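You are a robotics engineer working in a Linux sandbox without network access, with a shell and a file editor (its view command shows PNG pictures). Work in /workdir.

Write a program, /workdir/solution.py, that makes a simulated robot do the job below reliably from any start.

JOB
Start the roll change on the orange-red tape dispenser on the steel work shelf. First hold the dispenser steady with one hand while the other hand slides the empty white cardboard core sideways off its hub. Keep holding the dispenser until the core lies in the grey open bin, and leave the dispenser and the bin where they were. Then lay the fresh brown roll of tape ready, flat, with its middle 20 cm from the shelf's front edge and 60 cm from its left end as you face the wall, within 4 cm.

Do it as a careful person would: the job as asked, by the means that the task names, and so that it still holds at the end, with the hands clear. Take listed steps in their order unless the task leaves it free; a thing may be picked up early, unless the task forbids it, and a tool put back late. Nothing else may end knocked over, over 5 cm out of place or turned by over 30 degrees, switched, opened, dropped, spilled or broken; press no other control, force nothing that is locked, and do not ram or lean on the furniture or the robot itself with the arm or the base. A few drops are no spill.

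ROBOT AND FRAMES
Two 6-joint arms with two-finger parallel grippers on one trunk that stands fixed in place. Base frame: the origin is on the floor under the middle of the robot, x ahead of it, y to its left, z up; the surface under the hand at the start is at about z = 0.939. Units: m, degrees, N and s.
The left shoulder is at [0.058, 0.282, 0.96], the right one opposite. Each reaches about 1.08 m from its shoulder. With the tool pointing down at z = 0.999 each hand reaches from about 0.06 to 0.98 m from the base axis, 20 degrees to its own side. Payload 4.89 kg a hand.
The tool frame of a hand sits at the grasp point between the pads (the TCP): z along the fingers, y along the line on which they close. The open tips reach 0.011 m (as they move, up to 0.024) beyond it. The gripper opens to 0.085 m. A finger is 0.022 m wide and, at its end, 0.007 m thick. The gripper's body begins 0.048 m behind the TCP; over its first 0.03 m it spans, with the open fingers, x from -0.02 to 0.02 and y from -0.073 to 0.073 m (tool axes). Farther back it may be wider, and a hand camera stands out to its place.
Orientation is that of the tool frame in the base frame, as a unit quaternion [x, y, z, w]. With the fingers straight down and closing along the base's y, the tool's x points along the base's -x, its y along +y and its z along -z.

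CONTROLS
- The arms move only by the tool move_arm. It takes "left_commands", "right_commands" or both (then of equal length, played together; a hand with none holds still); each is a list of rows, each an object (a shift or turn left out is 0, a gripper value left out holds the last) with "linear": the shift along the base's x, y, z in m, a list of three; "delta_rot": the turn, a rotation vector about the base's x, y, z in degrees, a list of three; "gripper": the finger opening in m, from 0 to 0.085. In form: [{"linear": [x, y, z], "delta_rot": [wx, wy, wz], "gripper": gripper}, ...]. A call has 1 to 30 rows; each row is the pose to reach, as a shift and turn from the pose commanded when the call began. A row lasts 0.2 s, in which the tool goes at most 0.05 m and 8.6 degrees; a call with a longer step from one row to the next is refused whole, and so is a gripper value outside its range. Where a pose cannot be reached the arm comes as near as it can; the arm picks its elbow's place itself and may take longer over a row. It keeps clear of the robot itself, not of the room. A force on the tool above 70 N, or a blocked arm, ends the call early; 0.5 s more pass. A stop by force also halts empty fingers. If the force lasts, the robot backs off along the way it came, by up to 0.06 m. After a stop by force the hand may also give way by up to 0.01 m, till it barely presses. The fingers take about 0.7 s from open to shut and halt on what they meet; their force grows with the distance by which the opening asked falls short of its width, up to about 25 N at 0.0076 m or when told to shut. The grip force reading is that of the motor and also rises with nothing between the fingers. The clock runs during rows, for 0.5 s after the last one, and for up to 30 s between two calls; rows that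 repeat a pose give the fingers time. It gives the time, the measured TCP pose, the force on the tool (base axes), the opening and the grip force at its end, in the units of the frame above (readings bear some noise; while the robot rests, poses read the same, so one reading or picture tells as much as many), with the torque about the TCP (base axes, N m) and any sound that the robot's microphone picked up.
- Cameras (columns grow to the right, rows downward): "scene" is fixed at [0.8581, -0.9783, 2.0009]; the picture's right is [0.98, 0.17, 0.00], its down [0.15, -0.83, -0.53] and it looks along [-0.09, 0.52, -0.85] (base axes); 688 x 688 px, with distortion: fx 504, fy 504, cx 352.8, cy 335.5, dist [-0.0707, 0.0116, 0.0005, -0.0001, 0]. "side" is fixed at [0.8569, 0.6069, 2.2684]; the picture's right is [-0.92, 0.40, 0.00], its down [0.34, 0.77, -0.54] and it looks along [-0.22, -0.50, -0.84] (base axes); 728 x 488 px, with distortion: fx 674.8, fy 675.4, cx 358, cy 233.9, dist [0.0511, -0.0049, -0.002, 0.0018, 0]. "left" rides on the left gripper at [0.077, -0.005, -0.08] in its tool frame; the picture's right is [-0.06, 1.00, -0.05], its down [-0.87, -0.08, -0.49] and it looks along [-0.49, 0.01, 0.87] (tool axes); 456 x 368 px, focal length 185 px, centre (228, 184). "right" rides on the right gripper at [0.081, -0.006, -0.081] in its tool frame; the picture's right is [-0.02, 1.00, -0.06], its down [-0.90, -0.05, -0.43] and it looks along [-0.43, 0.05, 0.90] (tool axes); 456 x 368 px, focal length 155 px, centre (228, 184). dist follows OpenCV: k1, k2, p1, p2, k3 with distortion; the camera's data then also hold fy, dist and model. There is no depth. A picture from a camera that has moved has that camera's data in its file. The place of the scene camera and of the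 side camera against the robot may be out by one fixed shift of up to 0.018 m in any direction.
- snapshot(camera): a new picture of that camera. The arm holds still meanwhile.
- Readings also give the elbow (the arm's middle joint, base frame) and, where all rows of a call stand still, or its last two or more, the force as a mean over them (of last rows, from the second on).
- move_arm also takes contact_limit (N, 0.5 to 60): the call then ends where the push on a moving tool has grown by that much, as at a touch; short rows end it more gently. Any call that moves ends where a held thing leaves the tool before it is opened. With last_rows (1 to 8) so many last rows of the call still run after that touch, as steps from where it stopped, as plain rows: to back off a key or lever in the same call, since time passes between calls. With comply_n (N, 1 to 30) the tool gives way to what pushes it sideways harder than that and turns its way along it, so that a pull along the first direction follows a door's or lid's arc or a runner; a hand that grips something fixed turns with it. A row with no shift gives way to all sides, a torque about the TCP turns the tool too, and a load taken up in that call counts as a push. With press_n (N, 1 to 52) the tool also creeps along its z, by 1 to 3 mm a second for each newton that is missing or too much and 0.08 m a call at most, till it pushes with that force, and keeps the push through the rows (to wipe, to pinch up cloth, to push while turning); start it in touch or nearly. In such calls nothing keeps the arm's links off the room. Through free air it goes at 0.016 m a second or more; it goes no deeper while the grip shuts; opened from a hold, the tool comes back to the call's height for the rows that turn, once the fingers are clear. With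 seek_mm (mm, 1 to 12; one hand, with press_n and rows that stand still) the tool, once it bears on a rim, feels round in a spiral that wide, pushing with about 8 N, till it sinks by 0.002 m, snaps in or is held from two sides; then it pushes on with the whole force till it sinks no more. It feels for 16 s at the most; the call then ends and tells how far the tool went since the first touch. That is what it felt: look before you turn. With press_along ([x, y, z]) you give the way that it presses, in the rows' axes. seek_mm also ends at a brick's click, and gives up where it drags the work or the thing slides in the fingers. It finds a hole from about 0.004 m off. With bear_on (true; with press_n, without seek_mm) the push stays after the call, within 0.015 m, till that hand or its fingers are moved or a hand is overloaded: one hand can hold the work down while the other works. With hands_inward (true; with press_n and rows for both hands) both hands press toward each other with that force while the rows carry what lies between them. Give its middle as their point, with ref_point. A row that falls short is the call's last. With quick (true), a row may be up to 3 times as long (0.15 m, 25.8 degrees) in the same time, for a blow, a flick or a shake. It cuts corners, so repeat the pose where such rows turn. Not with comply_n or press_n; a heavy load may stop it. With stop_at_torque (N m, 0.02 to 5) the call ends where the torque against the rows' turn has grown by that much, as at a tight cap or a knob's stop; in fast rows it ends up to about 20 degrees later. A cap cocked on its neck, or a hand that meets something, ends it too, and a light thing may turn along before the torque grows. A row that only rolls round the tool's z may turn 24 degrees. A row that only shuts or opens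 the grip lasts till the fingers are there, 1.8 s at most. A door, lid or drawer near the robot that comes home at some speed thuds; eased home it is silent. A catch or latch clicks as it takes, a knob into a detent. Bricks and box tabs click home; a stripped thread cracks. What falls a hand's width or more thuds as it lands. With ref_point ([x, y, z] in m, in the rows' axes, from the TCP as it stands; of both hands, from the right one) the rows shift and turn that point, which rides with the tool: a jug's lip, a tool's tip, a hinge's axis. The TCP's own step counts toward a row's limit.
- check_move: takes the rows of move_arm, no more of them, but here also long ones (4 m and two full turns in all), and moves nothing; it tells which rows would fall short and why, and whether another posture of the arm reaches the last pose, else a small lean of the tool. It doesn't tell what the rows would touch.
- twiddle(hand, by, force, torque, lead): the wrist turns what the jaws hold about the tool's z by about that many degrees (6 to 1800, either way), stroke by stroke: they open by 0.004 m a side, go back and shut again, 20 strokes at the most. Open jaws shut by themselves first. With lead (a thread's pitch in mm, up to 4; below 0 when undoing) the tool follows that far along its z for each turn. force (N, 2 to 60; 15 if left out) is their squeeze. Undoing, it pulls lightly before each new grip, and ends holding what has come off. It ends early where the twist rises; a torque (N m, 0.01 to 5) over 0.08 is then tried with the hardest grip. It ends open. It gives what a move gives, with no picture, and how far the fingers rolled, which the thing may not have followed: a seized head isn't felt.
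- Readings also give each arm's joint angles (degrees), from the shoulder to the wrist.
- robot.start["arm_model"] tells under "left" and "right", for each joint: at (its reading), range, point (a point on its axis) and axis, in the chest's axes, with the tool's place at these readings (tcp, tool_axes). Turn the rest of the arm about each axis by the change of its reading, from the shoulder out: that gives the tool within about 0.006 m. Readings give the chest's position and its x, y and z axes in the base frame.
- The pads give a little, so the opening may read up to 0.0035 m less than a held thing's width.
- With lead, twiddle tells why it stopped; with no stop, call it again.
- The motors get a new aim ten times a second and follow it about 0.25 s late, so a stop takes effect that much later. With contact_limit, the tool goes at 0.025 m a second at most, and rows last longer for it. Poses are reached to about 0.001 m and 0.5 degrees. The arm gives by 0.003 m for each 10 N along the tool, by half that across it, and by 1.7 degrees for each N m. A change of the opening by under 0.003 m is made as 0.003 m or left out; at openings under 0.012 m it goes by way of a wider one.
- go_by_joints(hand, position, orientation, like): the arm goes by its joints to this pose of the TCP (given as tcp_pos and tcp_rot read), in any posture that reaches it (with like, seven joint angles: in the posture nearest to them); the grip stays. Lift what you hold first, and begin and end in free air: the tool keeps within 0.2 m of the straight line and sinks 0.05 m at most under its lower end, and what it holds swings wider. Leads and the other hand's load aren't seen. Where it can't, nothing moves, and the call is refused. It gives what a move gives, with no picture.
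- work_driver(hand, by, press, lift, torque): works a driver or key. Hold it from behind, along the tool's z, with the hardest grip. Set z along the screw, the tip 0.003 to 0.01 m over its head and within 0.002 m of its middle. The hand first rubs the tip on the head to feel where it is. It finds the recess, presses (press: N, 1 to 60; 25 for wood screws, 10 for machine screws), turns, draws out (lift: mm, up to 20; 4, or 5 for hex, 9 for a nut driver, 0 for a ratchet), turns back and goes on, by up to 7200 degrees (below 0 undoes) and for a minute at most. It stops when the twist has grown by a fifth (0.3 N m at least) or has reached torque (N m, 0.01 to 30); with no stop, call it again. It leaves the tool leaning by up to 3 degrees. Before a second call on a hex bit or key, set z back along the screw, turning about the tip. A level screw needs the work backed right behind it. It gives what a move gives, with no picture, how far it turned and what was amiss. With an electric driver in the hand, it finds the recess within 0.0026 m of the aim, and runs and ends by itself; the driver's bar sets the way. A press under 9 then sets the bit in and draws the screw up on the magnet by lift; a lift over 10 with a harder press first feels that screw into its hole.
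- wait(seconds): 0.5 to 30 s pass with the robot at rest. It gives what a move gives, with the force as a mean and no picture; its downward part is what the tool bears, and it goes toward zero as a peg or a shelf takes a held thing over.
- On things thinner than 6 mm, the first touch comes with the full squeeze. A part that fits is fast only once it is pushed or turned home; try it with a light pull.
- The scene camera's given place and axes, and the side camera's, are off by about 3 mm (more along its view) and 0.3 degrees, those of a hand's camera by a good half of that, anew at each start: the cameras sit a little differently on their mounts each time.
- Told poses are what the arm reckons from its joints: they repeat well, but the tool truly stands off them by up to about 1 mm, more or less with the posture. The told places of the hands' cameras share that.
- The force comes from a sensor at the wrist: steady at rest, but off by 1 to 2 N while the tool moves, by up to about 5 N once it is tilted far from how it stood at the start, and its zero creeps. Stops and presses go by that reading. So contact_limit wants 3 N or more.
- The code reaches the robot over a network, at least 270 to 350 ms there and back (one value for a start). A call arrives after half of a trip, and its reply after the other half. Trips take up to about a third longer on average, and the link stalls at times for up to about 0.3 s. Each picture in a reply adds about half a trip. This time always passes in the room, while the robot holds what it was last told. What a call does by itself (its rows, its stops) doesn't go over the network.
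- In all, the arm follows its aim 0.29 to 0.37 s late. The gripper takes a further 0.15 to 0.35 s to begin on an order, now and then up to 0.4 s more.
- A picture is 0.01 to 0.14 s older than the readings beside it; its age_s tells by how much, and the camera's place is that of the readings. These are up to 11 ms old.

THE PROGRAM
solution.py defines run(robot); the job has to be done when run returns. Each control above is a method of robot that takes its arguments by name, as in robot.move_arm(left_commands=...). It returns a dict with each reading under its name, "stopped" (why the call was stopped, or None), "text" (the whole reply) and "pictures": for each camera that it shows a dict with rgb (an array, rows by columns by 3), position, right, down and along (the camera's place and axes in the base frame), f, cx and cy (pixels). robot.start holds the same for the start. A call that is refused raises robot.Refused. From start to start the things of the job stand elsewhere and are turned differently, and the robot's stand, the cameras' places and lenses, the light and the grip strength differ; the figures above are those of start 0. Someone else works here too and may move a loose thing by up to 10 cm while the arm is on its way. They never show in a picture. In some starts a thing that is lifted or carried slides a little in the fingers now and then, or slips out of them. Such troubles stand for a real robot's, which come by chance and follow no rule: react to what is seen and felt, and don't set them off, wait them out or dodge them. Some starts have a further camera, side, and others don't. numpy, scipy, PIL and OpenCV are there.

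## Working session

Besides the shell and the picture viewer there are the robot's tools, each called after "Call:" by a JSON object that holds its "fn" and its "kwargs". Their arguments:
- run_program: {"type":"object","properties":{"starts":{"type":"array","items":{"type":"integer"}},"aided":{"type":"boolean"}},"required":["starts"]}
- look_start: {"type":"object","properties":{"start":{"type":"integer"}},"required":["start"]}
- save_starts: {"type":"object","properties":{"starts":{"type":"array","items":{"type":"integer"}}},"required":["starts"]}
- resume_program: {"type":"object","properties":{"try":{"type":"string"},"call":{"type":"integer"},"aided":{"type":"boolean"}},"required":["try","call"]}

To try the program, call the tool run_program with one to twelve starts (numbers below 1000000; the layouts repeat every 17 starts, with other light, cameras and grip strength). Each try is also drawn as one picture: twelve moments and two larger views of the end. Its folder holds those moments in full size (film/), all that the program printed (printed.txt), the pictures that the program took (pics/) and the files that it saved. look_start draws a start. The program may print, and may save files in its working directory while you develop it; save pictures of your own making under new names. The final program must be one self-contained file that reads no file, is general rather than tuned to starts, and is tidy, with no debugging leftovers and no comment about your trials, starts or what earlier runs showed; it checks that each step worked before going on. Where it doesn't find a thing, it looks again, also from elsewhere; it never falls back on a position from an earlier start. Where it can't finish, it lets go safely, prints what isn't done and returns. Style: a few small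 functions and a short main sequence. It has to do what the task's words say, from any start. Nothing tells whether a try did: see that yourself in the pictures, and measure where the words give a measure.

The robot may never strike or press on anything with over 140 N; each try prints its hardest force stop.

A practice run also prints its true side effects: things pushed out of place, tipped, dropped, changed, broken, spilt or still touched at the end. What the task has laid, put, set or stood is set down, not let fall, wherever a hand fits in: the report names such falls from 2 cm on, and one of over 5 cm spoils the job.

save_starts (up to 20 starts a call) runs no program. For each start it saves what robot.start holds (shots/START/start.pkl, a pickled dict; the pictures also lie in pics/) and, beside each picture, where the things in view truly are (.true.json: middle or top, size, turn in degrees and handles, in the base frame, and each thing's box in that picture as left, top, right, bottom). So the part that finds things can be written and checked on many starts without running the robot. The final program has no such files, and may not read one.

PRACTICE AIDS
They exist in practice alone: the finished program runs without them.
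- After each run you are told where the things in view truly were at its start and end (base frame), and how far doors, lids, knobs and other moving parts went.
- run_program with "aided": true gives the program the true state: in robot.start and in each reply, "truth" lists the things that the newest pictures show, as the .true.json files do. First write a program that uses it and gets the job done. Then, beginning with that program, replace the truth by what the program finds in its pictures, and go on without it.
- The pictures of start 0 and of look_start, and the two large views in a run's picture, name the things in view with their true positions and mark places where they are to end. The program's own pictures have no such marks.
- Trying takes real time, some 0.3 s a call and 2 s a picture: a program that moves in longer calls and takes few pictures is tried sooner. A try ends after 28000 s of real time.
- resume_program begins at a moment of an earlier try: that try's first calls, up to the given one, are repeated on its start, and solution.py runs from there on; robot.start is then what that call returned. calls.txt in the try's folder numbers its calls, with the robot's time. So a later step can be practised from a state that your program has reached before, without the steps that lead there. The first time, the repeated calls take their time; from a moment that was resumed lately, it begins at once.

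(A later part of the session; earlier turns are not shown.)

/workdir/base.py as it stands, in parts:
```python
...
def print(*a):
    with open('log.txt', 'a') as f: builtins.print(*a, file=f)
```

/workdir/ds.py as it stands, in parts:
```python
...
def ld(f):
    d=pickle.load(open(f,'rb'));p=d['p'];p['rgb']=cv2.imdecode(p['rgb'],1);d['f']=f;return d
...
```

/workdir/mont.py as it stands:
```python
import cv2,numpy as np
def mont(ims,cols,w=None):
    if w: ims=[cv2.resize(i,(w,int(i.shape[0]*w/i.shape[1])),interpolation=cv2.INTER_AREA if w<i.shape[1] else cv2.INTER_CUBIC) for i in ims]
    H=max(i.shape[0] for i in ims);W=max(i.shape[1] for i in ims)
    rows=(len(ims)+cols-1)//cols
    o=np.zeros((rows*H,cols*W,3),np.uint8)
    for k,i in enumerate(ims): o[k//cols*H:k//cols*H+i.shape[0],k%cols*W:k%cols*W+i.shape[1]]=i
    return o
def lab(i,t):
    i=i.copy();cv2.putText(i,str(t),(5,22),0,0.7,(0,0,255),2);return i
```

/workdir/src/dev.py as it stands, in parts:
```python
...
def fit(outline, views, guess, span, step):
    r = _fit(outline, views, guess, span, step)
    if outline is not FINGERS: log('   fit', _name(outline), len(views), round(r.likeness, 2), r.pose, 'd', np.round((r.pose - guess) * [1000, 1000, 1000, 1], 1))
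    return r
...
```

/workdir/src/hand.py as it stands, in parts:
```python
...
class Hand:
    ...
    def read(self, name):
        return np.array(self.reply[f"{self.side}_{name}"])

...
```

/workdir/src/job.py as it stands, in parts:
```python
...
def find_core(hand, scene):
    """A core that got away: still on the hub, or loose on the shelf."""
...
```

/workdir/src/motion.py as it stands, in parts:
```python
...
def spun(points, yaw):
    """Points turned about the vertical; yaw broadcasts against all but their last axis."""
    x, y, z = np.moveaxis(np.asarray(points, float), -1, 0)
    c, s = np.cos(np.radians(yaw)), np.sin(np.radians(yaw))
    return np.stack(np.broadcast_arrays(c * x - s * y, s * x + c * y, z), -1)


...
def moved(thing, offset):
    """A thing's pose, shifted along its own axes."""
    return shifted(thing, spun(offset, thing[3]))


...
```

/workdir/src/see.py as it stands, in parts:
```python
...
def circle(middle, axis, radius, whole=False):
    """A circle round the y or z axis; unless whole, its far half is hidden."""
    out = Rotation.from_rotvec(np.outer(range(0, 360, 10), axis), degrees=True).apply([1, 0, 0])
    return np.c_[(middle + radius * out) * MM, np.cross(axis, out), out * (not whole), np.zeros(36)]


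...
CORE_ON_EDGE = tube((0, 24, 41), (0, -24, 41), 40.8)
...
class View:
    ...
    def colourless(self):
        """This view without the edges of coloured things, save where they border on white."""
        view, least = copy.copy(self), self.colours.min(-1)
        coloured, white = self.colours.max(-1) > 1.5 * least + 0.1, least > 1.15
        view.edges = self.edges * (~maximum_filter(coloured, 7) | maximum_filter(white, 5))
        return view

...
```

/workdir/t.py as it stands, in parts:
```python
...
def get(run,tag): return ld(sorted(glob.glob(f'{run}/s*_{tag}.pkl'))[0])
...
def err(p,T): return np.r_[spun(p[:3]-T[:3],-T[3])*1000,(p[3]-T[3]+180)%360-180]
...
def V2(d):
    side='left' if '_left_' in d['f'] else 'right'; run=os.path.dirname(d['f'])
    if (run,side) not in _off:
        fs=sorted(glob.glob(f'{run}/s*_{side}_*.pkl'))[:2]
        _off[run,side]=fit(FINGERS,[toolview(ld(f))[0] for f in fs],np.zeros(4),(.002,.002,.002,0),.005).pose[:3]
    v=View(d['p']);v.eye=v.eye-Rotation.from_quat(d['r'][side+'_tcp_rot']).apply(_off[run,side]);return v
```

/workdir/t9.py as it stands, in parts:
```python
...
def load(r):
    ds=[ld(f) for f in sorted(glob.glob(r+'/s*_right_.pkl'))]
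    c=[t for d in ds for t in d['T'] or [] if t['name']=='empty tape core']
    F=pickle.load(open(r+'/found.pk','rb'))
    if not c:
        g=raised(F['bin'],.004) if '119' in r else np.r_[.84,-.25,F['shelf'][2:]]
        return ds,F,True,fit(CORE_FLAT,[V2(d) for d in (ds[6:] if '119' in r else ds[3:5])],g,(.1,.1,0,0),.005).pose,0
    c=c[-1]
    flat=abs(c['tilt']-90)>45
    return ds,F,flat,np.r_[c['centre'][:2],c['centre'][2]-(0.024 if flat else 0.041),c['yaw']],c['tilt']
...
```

```bash
cd /workdir && ls runs/016_*138* ; cat runs/016_*138*/log.txt | cut -c1-220 | tail -70
```

```text
calls.txt
film
film.png
log.txt
pics
printed.txt
s00_left_find_dispenser.pkl
s01_left_find_dispenser.pkl
s02_left_find_shelf.pkl
s03_left_find_shelf.pkl
s04_right_find_bin.pkl
s05_right_find_bin.pkl
s06_right_find_roll.pkl
s07_right_find_roll.pkl
s08_left_hold_dispenser.pkl
s09_left_hold_dispenser.pkl
s10_right_take_core.pkl
s11_right_take_core.pkl
s12_right_core_in_bin.pkl
s13_right_core_in_bin.pkl
s14_right_find_core.pkl
s15_right_find_core.pkl
s16_right_find_core.pkl
s17_right_find_core.pkl
s18_right_find_core.pkl
s19_right_find_core.pkl
s20_right_find_core.pkl
s21_right_find_core.pkl
s22_right_find_core.pkl
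s23_right_find_core.pkl
s24_right_find_core.pkl
s25_right_find_core.pkl
s26_right_find_core.pkl
s27_right_find_core.pkl
s28_right_find_core.pkl
s29_right_find_core.pkl
s30_right_find_core.pkl
s31_right_find_core.pkl
s32_right_find_core.pkl
s33_right_find_core.pkl
solution.py
49 r 116.7 17 [0.5608, 0.1686, 1.0378] e [0.2, 0.9, -0.9] F [0.3, -0.9, 1.1] w 0.0851 0.2  
50 snap 18 right
   fit CORE_ON_EDGE 1 0.27 [0.5593, 0.2279, 0.9517, 7.6135] d [4.1, 9.5, 0.0, 1.5]
51 r 122.6 21 [0.5189, -0.0064, 1.2386] e [0.3, -0.1, 0.4] F [0.2, -0.1, 0.1] w 0.0851 0.1  
52 snap 19 right
53 r 125.3 6 [0.6483, -0.0084, 1.2382] e [-0.3, -0.3, -0.0] F [-0.2, -0.2, 0.2] w 0.0851 0.1  
54 snap 20 right
55 r 128.3 7 [0.5958, -0.1874, 1.2378] e [-0.3, 0.0, -0.4] F [0.1, -0.3, 0.1] w 0.0851 0.1  
56 snap 21 right
   fit CORE_ON_EDGE 3 0.37 [0.744, -0.2877, 0.9482, 48.3338] d [59.4, -277.6, 0.0, 49.1]
   fit CORE_ON_EDGE 3 0.37 [0.744, -0.2877, 0.9482, 48.3483] d [-0.0, 0.0, 0.0, 0.0]
   fit CORE_FLAT 3 0.16 [0.3531, 0.0087, 0.9482, -0.7839] d [-331.5, 18.8, 0.0, 0.0]
>> take_core
>> way_to_loose_core
<< way_to_loose_core [[0.7873, -0.3263, 1.0758, 19.938, 22.4159, -41.6517], [0.7687, -0.3096, 1.0325, 19.938, 22.4159, -41.6517], [0.75, -0.293, 0.9892, 19.938, 22.4159, -41.6517]]
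57 r 137.2 13 [0.7587, -0.3054, 1.1704] e [-28.6, 20.9, 94.6] F [1.4, -0.7, 1.6] w 0.0851 0.1  
>> find_core
58 r 141.6 17 [0.5597, 0.1673, 1.0372] e [-0.9, -0.4, -1.5] F [0.7, -1.2, 1.1] w 0.0851 0.1  
59 snap 22 right
   fit CORE_ON_EDGE 1 0.28 [0.5592, 0.2269, 0.9517, 6.3242] d [4.0, 8.5, 0.0, 0.2]
60 r 147.5 21 [0.5188, -0.0059, 1.2389] e [0.2, 0.4, 0.7] F [0.0, 0.2, 0.2] w 0.0851 0.0  
61 snap 23 right
62 r 150.3 6 [0.6493, -0.0089, 1.2382] e [0.7, -0.8, -0.0] F [-0.2, -0.2, 0.0] w 0.0851 0.1  
63 snap 24 right
64 r 153.3 7 [0.5955, -0.187, 1.2382] e [-0.6, 0.4, -0.0] F [-0.2, -0.5, -0.2] w 0.0851 0.0  
65 snap 25 right
   fit CORE_ON_EDGE 3 0.35 [0.744, -0.2876, 0.9482, 47.6346] d [57.8, -277.6, 0.0, 48.4]
   fit CORE_ON_EDGE 3 0.35 [0.7441, -0.2876, 0.9482, 47.639] d [0.0, 0.0, 0.0, 0.0]
   fit CORE_FLAT 3 0.15 [0.3538, 0.0092, 0.9482, -0.7839] d [-332.4, 19.2, 0.0, 0.0]
>> take_core
>> way_to_loose_core
<< way_to_loose_core [[0.7869, -0.3266, 1.0758, 20.214, 22.1674, -42.361], [0.7685, -0.3098, 1.0325, 20.214, 22.1674, -42.361], [0.75, -0.2929, 0.9892, 20.214, 22.1674, -42.361]]
66 r 161.7 13 [0.7591, -0.3072, 1.1686] e [-27.8, 19.4, 92.8] F [1.2, -1.3, 0.9] w 0.0851 0.1  
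>> find_core
67 r 166.2 17 [0.56, 0.1687, 1.0392] e [-0.6, 1.0, 0.5] F [0.4, -1.1, 1.0] w 0.0851 0.1  
68 snap 26 right
   fit CORE_ON_EDGE 1 0.27 [0.5589, 0.2271, 0.9517, 6.3812] d [3.7, 8.8, 0.0, 0.3]
69 r 171.9 20 [0.5186, -0.0065, 1.2385] e [0.0, -0.2, 0.3] F [-0.6, -0.2, 0.0] w 0.0851 0.0  
70 snap 27 right
71 r 174.6 6 [0.6488, -0.0085, 1.2375] e [0.2, -0.4, -0.7] F [-0.2, -0.3, 0.4] w 0.0851 0.1  
72 snap 28 right
73 r 177.6 7 [0.5954, -0.1875, 1.2389] e [-0.7, -0.1, 0.7] F [-0.1, -0.3, 0.4] w 0.0851 0.1  
74 snap 29 right
   fit CORE_ON_EDGE 3 0.36 [0.7441, -0.2879, 0.9482, 47.81] d [59.1, -277.9, 0.0, 48.6]
   fit CORE_ON_EDGE 3 0.36 [0.7441, -0.2879, 0.9482, 47.8424] d [-0.0, 0.0, 0.0, 0.0]
   fit CORE_FLAT 3 0.14 [0.3531, 0.0083, 0.9482, -0.7839] d [-331.9, 18.3, 0.0, 0.0]
>> take_core
>> way_to_loose_core
<< way_to_loose_core [[0.7871, -0.3268, 1.0758, 20.1352, 22.239, -42.1576], [0.7686, -0.3101, 1.0325, 20.1352, 22.239, -42.1576], [0.7501, -0.2933, 0.9892, 20.1352, 22.239, -42.1576]]
75 r 186.5 13 [0.7593, -0.3061, 1.1687] e [-27.8, 20.7, 92.9] F [0.9, -0.8, 1.3] w 0.0851 0.2  
>> find_core
76 r 190.9 17 [0.5604, 0.1672, 1.0386] e [-0.2, -0.5, -0.1] F [0.6, -1.2, 1.0] w 0.0851 0.0  
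77 snap 30 right
   fit CORE_ON_EDGE 1 0.27 [0.5591, 0.2267, 0.9517, 7.4818] d [4.0, 8.4, 0.0, 1.4]
78 r 196.6 20 [0.5188, -0.0061, 1.2385] e [0.2, 0.2, 0.3] F [-0.2, -0.3, -0.2] w 0.0851 0.0  
79 snap 31 right
80 r 199.4 6 [0.6488, -0.0086, 1.2382] e [0.2, -0.5, -0.0] F [-0.4, -0.4, -0.1] w 0.0851 0.1  
81 snap 32 right
82 r 202.5 7 [0.5962, -0.1875, 1.2376] e [0.1, -0.1, -0.6] F [0.0, -0.6, 0.0] w 0.0851 0.1  
83 snap 33 right
   fit CORE_ON_EDGE 3 0.36 [0.7444, -0.2878, 0.9482, 47.6557] d [59.4, -277.4, 0.0, 48.4]
   fit CORE_ON_EDGE 3 0.36 [0.7444, -0.2878, 0.9482, 47.6001] d [-0.0, 0.0, 0.0, -0.1]
   fit CORE_FLAT 3 0.15 [0.3532, 0.0091, 0.9482, -0.7839] d [-331.8, 19.5, 0.0, 0.0]
84 wait [0.0788, 54.5, 0.0851, 0.0] 
85 r 212.1 8 [0.5961, -0.1867, 1.2385] e [0.0, 0.0, 0.0] F [0.2, -0.4, 0.2] w 0.0851 0.0  
86 r 214.1 5 [0.5959, -0.187, 1.3176] e [-0.2, -0.3, -0.9] F [-0.3, -0.3, -0.1] w 0.0851 0.0  
87 wait [0.0788, 54.6, 0.0851, 0.0] 
88 l 216.8 9 [0.6314, 0.2553, 0.9752] e [-0.1, -0.1, 350.0] F [0.2, -0.1, 0.8] w 0.0788 54.3 stopped in row 1 (left hand): the force on the tool changed by as much as w 
89 l 219.7 8 [0.6315, 0.2554, 0.9753] e [0.1, 0.1, 0.1] F [0.8, 0.1, 0.4] w 0.0851 0.0  
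90 l 221.5 4 [0.6317, 0.2556, 1.0551] e [0.3, 0.3, -0.1] F [0.7, 0.3, 0.1] w 0.0851 0.1  
```

```bash
cd /workdir && cat ds.py; for s in 114 116 118; do ls runs/016_start$s/*.pkl | sed 's/.*\///' | tr '\n' ' '; echo; done; cut -c1-200 runs/016_start114/log.txt | sed -n '/take_core/,$p' | head -70
```

```text
import pickle,glob,cv2,numpy as np
from mont import *
def ld(f):
    d=pickle.load(open(f,'rb'));p=d['p'];p['rgb']=cv2.imdecode(p['rgb'],1);d['f']=f;return d
def bgr(p,g=1.2): return np.clip(p['rgb'][:,:,::-1]*float(g),0,255).astype(np.uint8).copy()
if __name__=='__main__':
    import sys
    fs=[f for pat in sys.argv[1].split(',') for f in sorted(glob.glob('runs/'+pat+'*.pkl'))]
    cv2.imwrite('v/a.png',mont([lab(bgr(ld(f)['p']),f[5:8]+' '+f.split('start')[1][:-4]) for f in fs],int(sys.argv[2]),int(sys.argv[3])))
s00_left_find_dispenser.pkl s01_left_find_dispenser.pkl s02_left_find_shelf.pkl s03_left_find_shelf.pkl s04_right_find_bin.pkl s05_right_find_bin.pkl s06_right_find_roll.pkl s07_right_find_roll.pkl s08_left_hold_dispenser.pkl s09_left_hold_dispenser.pkl s10_right_take_core.pkl s11_right_take_core.pkl s12_right_find_core.pkl s13_right_take_core.pkl s14_right_take_core.pkl s15_right_find_core.pkl s16_right_take_core.pkl s17_right_take_core.pkl s18_right_find_core.pkl s19_right_take_core.pkl s20_right_take_core.pkl s21_right_find_core.pkl s22_right_take_core.pkl s23_right_take_core.pkl s24_right_find_core.pkl 
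s00_left_find_dispenser.pkl s01_left_find_dispenser.pkl s02_left_find_shelf.pkl s03_left_find_shelf.pkl s04_right_find_bin.pkl s05_right_find_bin.pkl s06_right_find_roll.pkl s07_right_find_roll.pkl s08_left_hold_dispenser.pkl s09_left_hold_dispenser.pkl s10_right_take_core.pkl s11_right_take_core.pkl s12_right_find_core.pkl s13_right_find_core.pkl s14_right_find_core.pkl s15_right_find_core.pkl s16_right_find_core.pkl s17_right_find_core.pkl s18_right_find_core.pkl s19_right_find_core.pkl s20_right_find_core.pkl 
s00_left_find_dispenser.pkl s01_left_find_dispenser.pkl s02_left_find_shelf.pkl s03_left_find_shelf.pkl s04_right_find_bin.pkl s05_right_find_bin.pkl s06_right_find_roll.pkl s07_right_find_roll.pkl s08_left_hold_dispenser.pkl s09_left_hold_dispenser.pkl s10_right_take_core.pkl s11_right_take_core.pkl s12_right_core_in_bin.pkl s13_right_core_in_bin.pkl s14_right_find_core.pkl s15_right_find_core.pkl s16_right_find_core.pkl s17_right_find_core.pkl s18_right_find_core.pkl s19_right_find_core.pkl s20_right_find_core.pkl s21_right_find_core.pkl s22_right_find_core.pkl 
>> take_core
23 r 49.0 22 [0.5579, 0.1459, 1.0355] e [0.3, -0.3, -0.1] F [-0.9, 0.0, 0.8] w 0.0851 0.1  
24 snap 10 right
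   fit CORE_ON_EDGE 1 0.57 [0.5755, 0.222, 0.9485, -13.2719] d [0.4, 1.3, 0.0, 0.0]
25 r 54.9 3 [0.5725, 0.2111, 0.9886] e [-0.4, -0.2, 0.1] F [-0.2, 0.0, 0.5] w 0.0851 0.1  
26 snap 11 right
   fit CORE_ON_EDGE 1 0.51 [0.5753, 0.2216, 0.9485, -13.2719] d [-0.1, -0.4, 0.0, 0.0]
27 r 58.7 8 [0.5722, 0.2112, 0.9892] e [-0.3, 0.1, 0.6] F [-1.0, -0.2, 2.3] w 0.0803 8.6  
28 wait [0.0792, 58.8, 0.0803, 8.1] 
29 r 61.7 3 [0.5738, 0.2112, 0.9993] e [0.5, 0.2, -0.9] F [-1.4, 0.1, -0.9] w 0.0803 10.1  
30 r 63.7 5 [0.5683, 0.1884, 0.9992] e [0.0, -0.0, -0.4] F [-1.5, 1.4, -0.4] w 0.0803 8.6  
31 r 66.1 5 [0.5682, 0.1883, 0.9993] e [-0.1, -0.1, 0.1] F [-1.1, 0.9, -0.1] w 0.0851 0.0  
32 r 68.5 5 [0.5679, 0.1884, 0.9996] e [-0.3, 0.1, 0.3] F [-1.6, 0.7, -0.2] w 0.0803 9.3  
SLIP stopped
33 r 71.4 8 [0.568, 0.1883, 0.9996] e [0.1, -0.1, 0.0] F [-1.1, 0.6, 0.0] w 0.0848 0.2  
34 r 73.0 3 [0.5575, 0.1467, 1.0362] e [-0.1, 0.0, 0.7] F [-0.8, 0.2, -0.3] w 0.0848 0.0  
>> find_core
35 r 75.4 7 [0.5575, 0.147, 1.0349] e [-0.1, 0.3, -0.6] F [-1.0, 0.6, 0.4] w 0.0848 0.0  
36 snap 12 right
   fit CORE_ON_EDGE 1 0.46 [0.5763, 0.2151, 0.9485, -11.1314] d [7.0, 18.8, 0.0, 2.1]
>> take_core
37 r 78.7 8 [0.5616, 0.1407, 1.036] e [0.0, 0.1, 0.5] F [-0.6, -0.2, 0.3] w 0.0848 0.1  
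38 snap 13 right
   fit CORE_ON_EDGE 1 0.44 [0.5755, 0.2155, 0.9485, -11.1314] d [-0.8, 0.4, 0.0, 0.0]
39 r 84.5 3 [0.5733, 0.2041, 0.988] e [-0.1, -0.6, -0.5] F [-0.8, 0.2, -0.2] w 0.0848 0.0  
40 snap 14 right
   fit CORE_ON_EDGE 1 0.26 [0.5776, 0.2375, 0.9485, -11.1314] d [2.1, 22.0, 0.0, 0.0]
41 r 87.8 8 [0.5733, 0.2041, 0.988] e [0.0, 0.0, 0.0] F [-1.0, 0.2, -0.1] w 0.0848 0.0  
42 r 90.0 6 [0.5606, 0.1411, 1.0359] e [-0.2, 0.1, 0.4] F [-0.6, 0.1, -0.2] w 0.0848 0.0  
>> find_core
43 r 92.4 7 [0.5584, 0.1472, 1.0352] e [0.8, 0.5, -0.3] F [-0.8, 0.2, 0.9] w 0.0848 0.0  
44 snap 15 right
   fit CORE_ON_EDGE 1 0.45 [0.5762, 0.2176, 0.9485, -10.7035] d [6.9, 21.3, 0.0, 2.6]
>> take_core
45 r 95.6 7 [0.5617, 0.1424, 1.0354] e [-0.3, -0.6, -0.1] F [-0.7, -0.2, 0.2] w 0.0848 0.0  
46 snap 16 right
   fit CORE_ON_EDGE 1 0.52 [0.5763, 0.2176, 0.9485, -10.7035] d [0.2, -0.0, 0.0, 0.0]
47 r 101.5 3 [0.5739, 0.2067, 0.9887] e [-0.4, -0.1, 0.2] F [-0.6, 0.0, 0.1] w 0.0848 0.2  
48 snap 17 right
   fit CORE_ON_EDGE 1 0.29 [0.5764, 0.2173, 0.9485, -10.7035] d [0.1, -0.3, 0.0, 0.0]
49 r 105.2 8 [0.5732, 0.2069, 0.9897] e [-0.7, 0.2, 1.0] F [-4.6, -1.0, 1.9] w 0.0808 12.3  
50 wait [0.0792, 59.3, 0.0808, 12.0] 
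51 r 108.1 3 [0.574, 0.2068, 0.997] e [-0.2, 0.1, -3.7] F [-4.0, -0.9, -3.5] w 0.0803 12.2  
52 r 109.6 15 [0.574, 0.2042, 0.9987] e [15.9, 65.7, -2.0] F [-2.6, -0.5, -1.3] w 0.0803 11.0 stopped in row 3 (right hand): the force on the tool changed by as much as  
53 r 112.6 8 [0.5752, 0.2043, 1.0003] e [1.2, 0.1, 1.6] F [-1.2, 0.3, -0.2] w 0.0851 0.3  
54 r 114.3 4 [0.5614, 0.1432, 1.0349] e [-0.6, 0.2, -0.6] F [-0.4, 0.3, 0.0] w 0.0851 0.0  
>> find_core
55 r 117.0 8 [0.5576, 0.1469, 1.0353] e [0.0, 0.2, -0.2] F [-0.4, 0.7, 0.0] w 0.0851 0.0  
56 snap 18 right
   fit CORE_ON_EDGE 1 0.48 [0.5772, 0.2173, 0.9485, -10.9125] d [7.9, 21.0, 0.0, 2.4]
>> take_core
57 r 120.2 7 [0.5629, 0.1427, 1.0359] e [0.1, 0.0, 0.4] F [-0.5, -0.3, 0.8] w 0.0851 0.1  
58 snap 19 right
   fit CORE_ON_EDGE 1 0.5 [0.5776, 0.2172, 0.9485, -10.9125] d [0.4, -0.2, 0.0, 0.0]
59 r 126.0 3 [0.5752, 0.2062, 0.9883] e [-0.3, -0.2, -0.2] F [-0.8, 0.0, 0.3] w 0.0851 0.1  
60 snap 20 right
   fit CORE_ON_EDGE 1 0.27 [0.5768, 0.2322, 0.9485, -10.9125] d [-0.8, 15.0, 0.0, 0.0]
61 r 129.4 8 [0.5753, 0.2062, 0.9887] e [0.1, 0.0, 0.4] F [-0.5, 0.0, 0.4] w 0.0851 0.0  
62 r 131.6 6 [0.5635, 0.1423, 1.0348] e [0.3, -0.2, -0.7] F [-0.4, 0.2, -0.1] w 0.0851 0.0  
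>> find_core
63 r 134.2 8 [0.5576, 0.1473, 1.0358] e [0.0, 0.6, 0.3] F [-0.8, 0.5, -0.2] w 0.0851 0.1  
64 snap 21 right
   fit CORE_ON_EDGE 1 0.47 [0.5776, 0.218, 0.9485, -11.01] d [8.3, 21.7, 0.0, 2.3]
>> take_core
65 r 137.3 7 [0.5626, 0.1427, 1.0353] e [-0.5, -0.7, -0.2] F [-0.4, -0.2, 0.5] w 0.0851 0.1  
66 snap 22 right
   fit CORE_ON_EDGE 1 0.46 [0.5773, 0.2178, 0.9485, -11.01] d [-0.3, -0.3, 0.0, 0.0]
67 r 143.1 3 [0.5753, 0.2071, 0.9886] e [0.1, 0.1, 0.1] F [-0.5, -0.2, 0.6] w 0.0851 0.1  
68 snap 23 right
   fit CORE_ON_EDGE 1 0.29 [0.577, 0.2321, 0.9485, -11.01] d [-0.3, 14.3, 0.0, 0.0]
```

```bash
cd /workdir && python ds.py '016_start114/s1[0-4],016_start116/s1[2-4],016_start118/s1[4-6],016_start115/s12' 4 456
```

```text
(no output)
```

View /workdir/v/a.png

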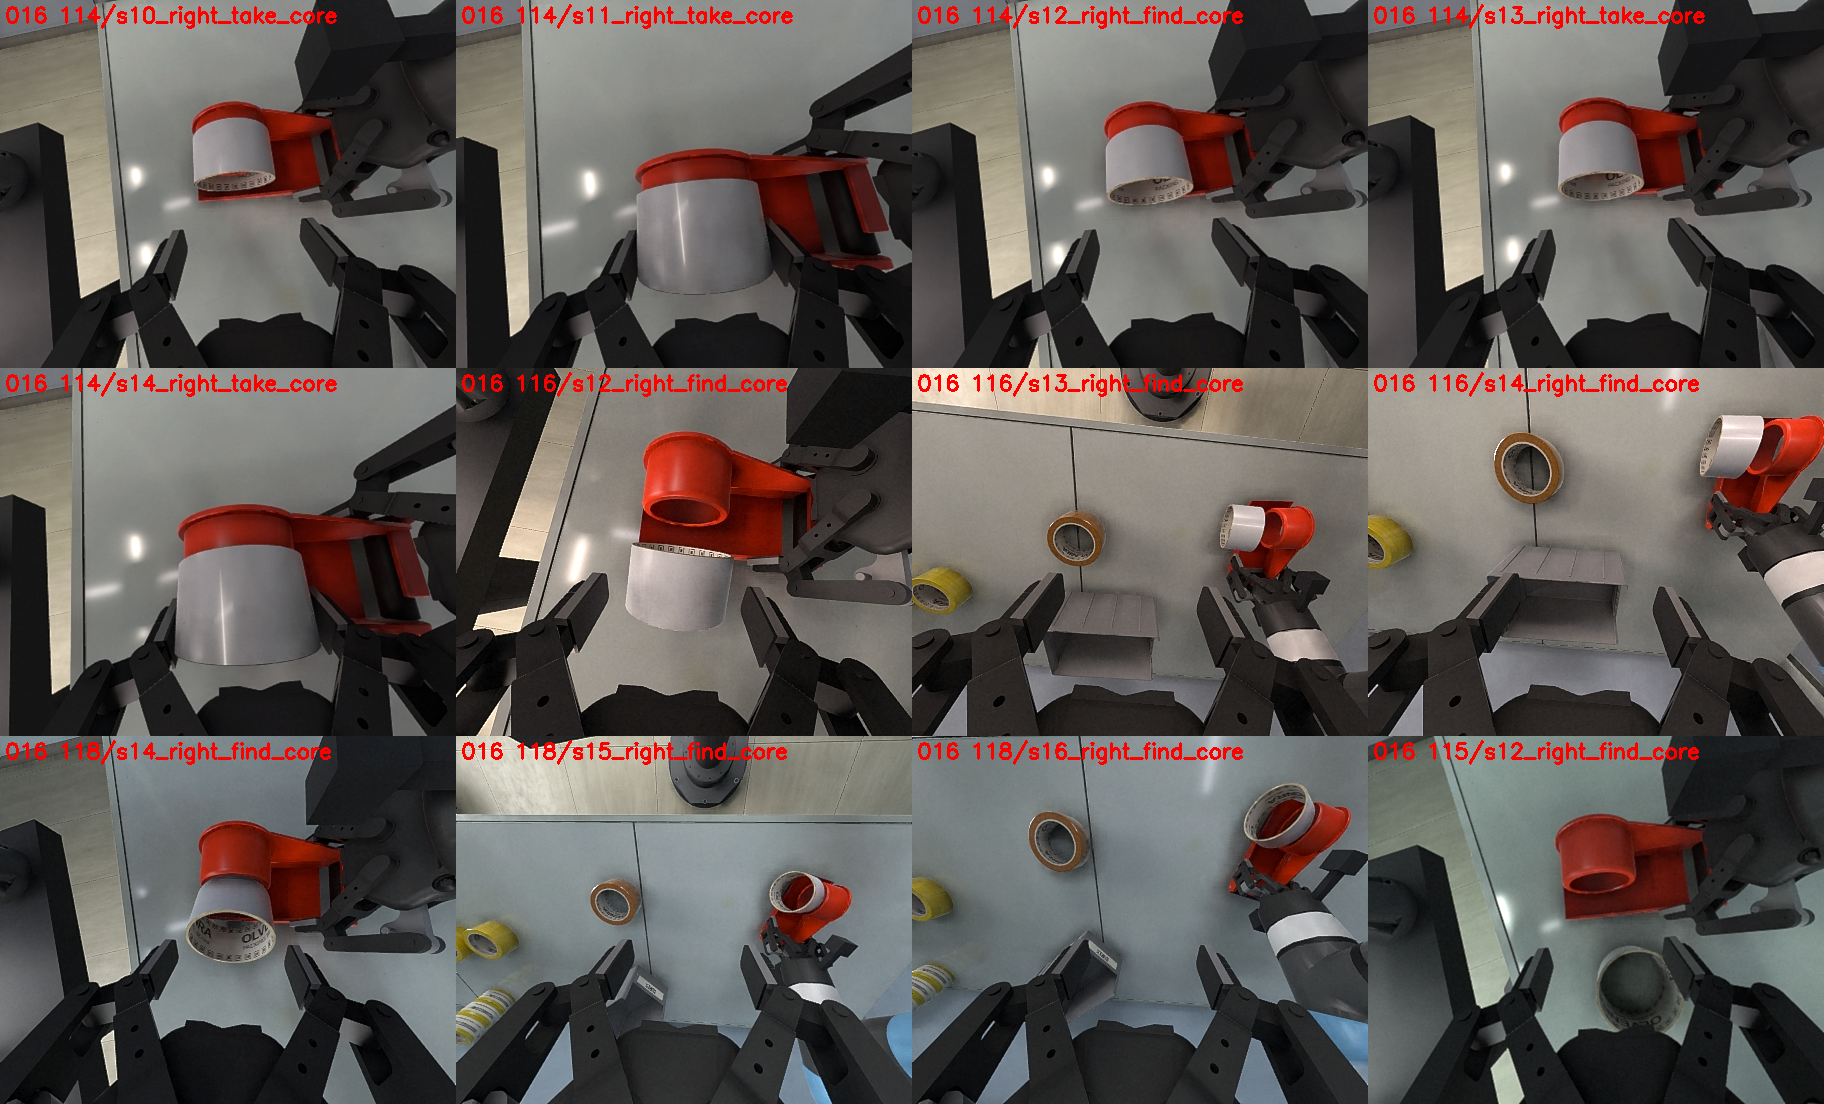

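```bash
cd /workdir && cat > t14.py <<'E'
exec(open('t.py').read())
for s in (114,115,116,117,118):
    r=f'runs/016_start{s}'
    for f in sorted(glob.glob(r+'/s1[0-6]*.pkl')):
        d=ld(f); T={t['name']:t for t in d['T'] or []}
        if 'empty tape core' in T:
            c=T['empty tape core']; D=[t for n,t in T.items() if 'dispenser' in n]
            if not D: continue
            D=D[0]
            print(s,f.split('/')[-1][:20],spun(np.subtract(c['centre'],D['centre']),-D['yaw'])*1000,c['yaw'],c['tilt'],D['yaw'],D.get('tilt'))
print(c,D)
E
python t14.py
```

```text
114 s10_right_take_core. [  5.06 -45.11  20.  ] -14.0 90 -104.0 0
114 s11_right_take_core. [  5.06 -45.11  20.  ] -14.0 90 -104.0 0
114 s12_right_find_core. [ 17.19 -44.15  24.  ] 13.0 98 -104.0 0
114 s13_right_take_core. [ 17.19 -44.15  24.  ] 13.0 98 -104.0 0
114 s14_right_take_core. [ 15.25 -44.64  23.  ] 32.0 97 -104.0 0
114 s15_right_find_core. [ 14.04 -43.91  23.  ] 29.0 97 -104.0 0
114 s16_right_take_core. [ 14.04 -43.91  23.  ] 29.0 97 -104.0 0
115 s10_right_take_core. [  4.47 -45.06  21.  ] -12.0 90 -102.0 0
115 s11_right_take_core. [  4.47 -45.06  21.  ] -12.0 90 -102.0 0
115 s12_right_find_core. [118.28 -17.8    0.  ] -38.0 0 -102.0 0
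115 s13_right_find_core. [118.28 -17.8    0.  ] -38.0 0 -102.0 0
115 s14_right_find_core. [118.28 -17.8    0.  ] -38.0 0 -102.0 0
115 s15_right_find_core. [118.28 -17.8    0.  ] -38.0 0 -102.0 0
115 s16_right_take_core. [118.28 -17.8    0.  ] -38.0 0 -102.0 0
116 s10_right_take_core. [  4.25 -45.69  20.  ] 6.0 90 -84.0 0
116 s11_right_take_core. [  4.25 -45.69  20.  ] 6.0 90 -84.0 0
116 s12_right_find_core. [ 64.65 -45.    21.  ] -51.0 77 -84.0 0
116 s13_right_find_core. [ 64.65 -45.    21.  ] -52.0 77 -84.0 0
116 s14_right_find_core. [ 64.65 -45.    21.  ] -52.0 77 -84.0 0
116 s15_right_find_core. [ 63.66 -44.9   21.  ] -53.0 77 -84.0 0
116 s16_right_find_core. [ 64.65 -45.    21.  ] -53.0 77 -84.0 0
117 s10_right_take_core. [  3.57 -44.77  20.  ] 7.0 90 -83.0 0
117 s11_right_take_core. [  3.57 -44.77  20.  ] 7.0 90 -83.0 0
117 s12_right_find_core. [ 63.98 -45.13  17.  ] 7.0 90 -83.0 0
117 s13_right_find_core. [ 63.98 -45.13  17.  ] 7.0 90 -83.0 0
117 s14_right_find_core. [ 63.98 -45.13  17.  ] 7.0 90 -83.0 0
117 s15_right_find_core. [ 64.97 -45.26  17.  ] 7.0 90 -83.0 0
117 s16_right_take_core. [ 64.97 -45.26  17.  ] 7.0 90 -83.0 0
118 s10_right_take_core. [  4.43 -45.67  20.  ] -22.0 90 -112.0 0
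118 s11_right_take_core. [  4.43 -45.67  20.  ] -22.0 90 -112.0 0
118 s12_right_core_in_bi [ 48.26 -47.37  23.  ] 52.0 124 -112.0 0
118 s13_right_core_in_bi [ 46.96 -46.82  23.  ] 52.0 124 -112.0 0
118 s14_right_find_core. [ 46.96 -46.82  23.  ] 52.0 124 -112.0 0
118 s15_right_find_core. [ 46.96 -46.82  23.  ] 52.0 124 -112.0 0
118 s16_right_find_core. [ 47.88 -46.44  23.  ] 51.0 124 -112.0 0
{'name': 'empty tape core', 'centre': [0.561, 0.094, 0.986], 'size': [0.082, 0.082, 0.048], 'yaw': 51.0, 'tilt': 124, 'foot_top_z': [0.934, 1.038]} {'name': 'tape dispenser', 'centre': [0.622, 0.121, 0.963], 'size': [0.086, 0.181, 0.048], 'yaw': -112.0, 'tilt': 0, 'foot_top_z': [0.939, 0.987]}
```

```bash
cd /workdir && cat > t15.py <<'E'
exec(open('t.py').read())
from multiprocessing import Pool
def ring(m,axis,r):
    c=circle(m,axis,r); c[:,6:9]=axis; return c
EDGE2=np.r_[CORE_ON_EDGE,ring((0,24,41),(0,1,0),40.8),ring((0,-24,41),(0,-1,0),40.8)]
def tipped(o,a):
    m=np.r_[0,0,.041,np.zeros(7)]; R=Rotation.from_euler('x',a,degrees=True).as_matrix()
    o=o-m
    return np.c_[(o[:,:9].reshape(-1,3,3)@R.T).reshape(-1,9),o[:,9]]+m
def job(s):
    r=f'runs/016_start{s}'
    fs=sorted(glob.glob(r+'/s*find_core.pkl'))
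    d0=ld(glob.glob(r+'/s10*')[0]); c=[t for t in d0['T'] if t['name']=='empty tape core'][0]
    seat=np.r_[c['centre'],c['yaw']]-[0,0,.041,0]
    out=''
    for name,use in (('1',fs[:1]),('2',fs[:2])):
        if s==114 and name=='2': use=[fs[0],glob.glob(r+'/s14*')[0]]
        ds=[ld(f) for f in use]; vs=[V2(d) for d in ds]
        c=[t for t in ds[0]['T'] if t['name']=='empty tape core']
        T=np.r_[c[0]['centre'],seat[3]]-[0,0,.041,0] if c else seat
        for on,o in (('E',CORE_ON_EDGE),('E2',EDGE2)):
          for cn,vv in (('c',vs),('w',[v.colourless() for v in vs])):
            t0=time.time();tips=range(-50,31,10)
            F=[fit(tipped(o,a),vv,moved(seat,(0,-.035,0)),(.015,.035,.01,12),.005) for a in tips]
            k=int(np.argmax([f.likeness for f in F]))
            out+=f'{s} {name} {on:2} {cn} tilt {c[0]["tilt"] if c else None} {np.array([f.likeness for f in F])} tip {tips[k]} {err(F[k].pose,T).round(1)} {time.time()-t0:.1f}\n'
    return out
with Pool(2) as p: print(*p.map(job,(114,115,116,117,118,136,138)),sep='')
E
python t15.py
```

```text
114 1 E  c tilt 98 [0.4  0.39 0.49 0.39 0.58 0.46 0.43 0.33 0.24] tip -10 [-0.1 -1.7  2.3  1.7] 2.6
114 1 E  w tilt 98 [0.37 0.39 0.41 0.39 0.37 0.4  0.37 0.22 0.24] tip -30 [ -6.4  13.9 -25.7   6.5] 2.6
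114 1 E2 c tilt 98 [0.27 0.3  0.28 0.3  0.42 0.36 0.35 0.24 0.23] tip -10 [-0.2 -2.4  2.8  2.2] 2.7
114 1 E2 w tilt 98 [0.19 0.27 0.3  0.27 0.35 0.31 0.32 0.19 0.23] tip -10 [-0.9 -1.6 -1.1  3.7] 2.6
114 2 E  c tilt 98 [0.3  0.25 0.34 0.29 0.5  0.38 0.22 0.21 0.21] tip -10 [ 0.1  1.1 -0.4  0.2] 4.4
114 2 E  w tilt 98 [0.23 0.25 0.22 0.22 0.35 0.29 0.18 0.21 0.18] tip -10 [-0.4  1.1 -1.   1.2] 4.4
114 2 E2 c tilt 98 [0.2  0.18 0.28 0.24 0.43 0.33 0.17 0.17 0.2 ] tip -10 [ 0.1  1.1 -0.4  0.1] 4.8
114 2 E2 w tilt 98 [0.13 0.17 0.17 0.22 0.29 0.22 0.16 0.16 0.21] tip -10 [-1.  -1.  -2.7  3.8] 4.9
115 1 E  c tilt 0 [0.3  0.33 0.31 0.31 0.3  0.39 0.38 0.33 0.33] tip 0 [-30.6 101.2 -15.4   1. ] 2.8
115 1 E  w tilt 0 [0.27 0.3  0.26 0.28 0.3  0.31 0.35 0.23 0.24] tip 10 [-30.1 153.7  -4.3   4.4] 2.8
115 1 E2 c tilt 0 [0.21 0.26 0.3  0.28 0.26 0.34 0.32 0.22 0.27] tip 0 [-34.4 103.5 -35.7   3. ] 2.8
115 1 E2 w tilt 0 [0.19 0.21 0.17 0.19 0.24 0.25 0.21 0.17 0.15] tip 0 [-29.5  97.8  -9.9  -5. ] 3.0
115 2 E  c tilt 0 [0.35 0.41 0.28 0.31 0.26 0.41 0.41 0.28 0.28] tip -40 [-29.  167.9  -6.3   2. ] 5.0
115 2 E  w tilt 0 [0.15 0.14 0.13 0.16 0.16 0.15 0.17 0.11 0.12] tip 10 [-30.1 153.5  -4.1   4.4] 5.5
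115 2 E2 c tilt 0 [0.3  0.25 0.28 0.33 0.21 0.25 0.34 0.29 0.24] tip 10 [-26.  147.4   5.2  -0.4] 5.4
115 2 E2 w tilt 0 [0.12 0.11 0.11 0.1  0.1  0.13 0.12 0.11 0.14] tip 30 [-24.7  67.2  14.7  -9.5] 5.6
116 1 E  c tilt 77 [0.29 0.39 0.31 0.22 0.33 0.33 0.43 0.33 0.25] tip 10 [-0.1 -1.7 -2.6 -1.9] 2.6
116 1 E  w tilt 77 [0.26 0.25 0.21 0.25 0.24 0.33 0.43 0.32 0.3 ] tip 10 [-0.1 -1.8 -2.5 -2. ] 2.6
116 1 E2 c tilt 77 [0.2  0.35 0.25 0.23 0.25 0.26 0.38 0.25 0.2 ] tip 10 [10.2 49.3  5.  -2.3] 2.8
116 1 E2 w tilt 77 [0.17 0.21 0.21 0.18 0.18 0.24 0.38 0.24 0.19] tip 10 [-10.8   2.2   0.   -2. ] 2.8
116 2 E  c tilt 77 [0.23 0.26 0.29 0.33 0.28 0.33 0.5  0.39 0.23] tip 10 [ 0.6 -1.9 -0.  -1.4] 4.8
116 2 E  w tilt 77 [0.19 0.2  0.18 0.19 0.18 0.27 0.42 0.33 0.22] tip 10 [ 0.6 -1.9 -0.  -1.5] 4.8
116 2 E2 c tilt 77 [0.2  0.21 0.23 0.26 0.2  0.27 0.4  0.28 0.21] tip 10 [ 0.7 -2.  -0.2 -1.3] 5.3
116 2 E2 w tilt 77 [0.18 0.2  0.17 0.17 0.16 0.24 0.35 0.24 0.2 ] tip 10 [ 0.6 -2.  -0.3 -1.2] 5.3
117 1 E  c tilt 90 [0.32 0.46 0.33 0.31 0.4  0.65 0.37 0.27 0.26] tip 0 [ 0.5  0.1 -0.  -0.3] 2.6
117 1 E  w tilt 90 [0.31 0.42 0.32 0.27 0.4  0.59 0.37 0.27 0.27] tip 0 [ 0.6  0.2 -0.1 -0.2] 2.8
117 1 E2 c tilt 90 [0.26 0.24 0.23 0.32 0.3  0.48 0.28 0.23 0.21] tip 0 [ 0.6  0.2 -0.  -0.2] 2.8
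117 1 E2 w tilt 90 [0.24 0.23 0.22 0.23 0.29 0.44 0.46 0.22 0.2 ] tip 10 [-17.3  76.3 -98.7   2.4] 2.9
117 2 E  c tilt 90 [0.25 0.31 0.38 0.29 0.36 0.59 0.43 0.28 0.18] tip 0 [ 0.6  0.3  0.6 -0.2] 5.0
117 2 E  w tilt 90 [0.23 0.24 0.21 0.2  0.31 0.49 0.35 0.21 0.16] tip 0 [0.6 0.3 0.4 0. ] 5.0
117 2 E2 c tilt 90 [0.24 0.26 0.32 0.24 0.34 0.55 0.36 0.21 0.17] tip 0 [0.6 0.3 0.7 0.4] 5.3
117 2 E2 w tilt 90 [0.21 0.2  0.19 0.18 0.31 0.48 0.3  0.17 0.16] tip 0 [0.6 0.3 0.6 0.4] 5.4
118 1 E  c tilt 124 [0.36 0.42 0.5  0.41 0.36 0.42 0.24 0.22 0.3 ] tip -30 [-0.3  1.4 -1.9  0.8] 2.3
118 1 E  w tilt 124 [0.35 0.33 0.39 0.33 0.27 0.23 0.21 0.31 0.27] tip -30 [ -4.8   4.1 -16.5   3.9] 2.4
118 1 E2 c tilt 124 [0.28 0.34 0.45 0.39 0.35 0.36 0.28 0.2  0.24] tip -30 [-0.3  1.2 -1.7  0.7] 2.5
118 1 E2 w tilt 124 [0.29 0.28 0.37 0.35 0.32 0.24 0.37 0.22 0.22] tip -30 [ -5.6   4.6 -18.5   5.1] 2.8
118 2 E  c tilt 124 [0.32 0.42 0.52 0.39 0.33 0.34 0.4  0.23 0.22] tip -30 [ 0.4  2.7 -5.6  1.1] 4.2
118 2 E  w tilt 124 [0.25 0.24 0.23 0.17 0.17 0.15 0.13 0.16 0.16] tip -50 [-11.3  34.3 -48.5  14.4] 4.7
118 2 E2 c tilt 124 [0.31 0.4  0.47 0.37 0.32 0.25 0.35 0.18 0.19] tip -30 [ 0.3  1.  -3.6  1.2] 4.8
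118 2 E2 w tilt 124 [0.23 0.24 0.26 0.2  0.18 0.16 0.14 0.18 0.2 ] tip -30 [ 0.8  1.  -2.6  0.3] 4.9
136 1 E  c tilt 90 [0.37 0.34 0.33 0.31 0.35 0.4  0.45 0.36 0.31] tip 10 [-190.8  181.5  -26.8    1.3] 2.8
136 1 E  w tilt 90 [0.44 0.27 0.24 0.21 0.28 0.3  0.35 0.27 0.26] tip -50 [-185.9  204.2   -1.2   17. ] 2.7
136 1 E2 c tilt 90 [0.28 0.28 0.3  0.26 0.26 0.35 0.38 0.34 0.22] tip 10 [-177.9  130.2   -9.5    2.1] 2.8
136 1 E2 w tilt 90 [0.24 0.21 0.21 0.18 0.2  0.28 0.33 0.21 0.18] tip 10 [-182.5  127.4   -4.4   -1.2] 2.9
136 2 E  c tilt 90 [0.29 0.31 0.27 0.26 0.33 0.33 0.39 0.27 0.2 ] tip 10 [-187.   216.2   -4.1   -0.6] 5.5
136 2 E  w tilt 90 [0.21 0.2  0.17 0.1  0.16 0.15 0.17 0.14 0.16] tip -50 [-203.6  214.5  -78.7   17.9] 5.6
136 2 E2 c tilt 90 [0.24 0.27 0.26 0.28 0.2  0.31 0.25 0.27 0.26] tip 0 [-187.5  216.4   -8.8   -1.9] 5.6
136 2 E2 w tilt 90 [0.16 0.16 0.1  0.09 0.1  0.15 0.19 0.13 0.18] tip 10 [-175.9  125.8    8.    -0. ] 5.4
138 1 E  c tilt 90 [0.54 0.37 0.29 0.28 0.34 0.39 0.34 0.27 0.29] tip -50 [-134.   570.3  -10.5   16.1] 3.0
138 1 E  w tilt 90 [0.34 0.22 0.28 0.18 0.19 0.27 0.33 0.22 0.2 ] tip -50 [-131.2  560.4    1.8   16. ] 3.1
138 1 E2 c tilt 90 [0.35 0.27 0.29 0.27 0.28 0.37 0.35 0.2  0.29] tip 0 [-134.1  536.2  -60.7    2.2] 3.3
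138 1 E2 w tilt 90 [0.17 0.17 0.16 0.15 0.16 0.28 0.25 0.16 0.12] tip 0 [-136.6  530.3  -28.8   -2. ] 3.1
138 2 E  c tilt 90 [0.37 0.3  0.3  0.32 0.34 0.24 0.29 0.21 0.22] tip -50 [-138.7  575.4  -11.5    0.7] 4.6
138 2 E  w tilt 90 [0.16 0.13 0.12 0.09 0.13 0.15 0.13 0.1  0.11] tip -50 [-141.5  545.1  -46.    17.6] 5.1
138 2 E2 c tilt 90 [0.32 0.32 0.25 0.29 0.24 0.23 0.26 0.23 0.36] tip 30 [-132.5  523.4   -9.8   -4.4] 5.1
138 2 E2 w tilt 90 [0.11 0.1  0.08 0.11 0.09 0.15 0.14 0.12 0.1 ] tip 0 [-140.4  532.2  -46.6   -1.5] 5.7
```

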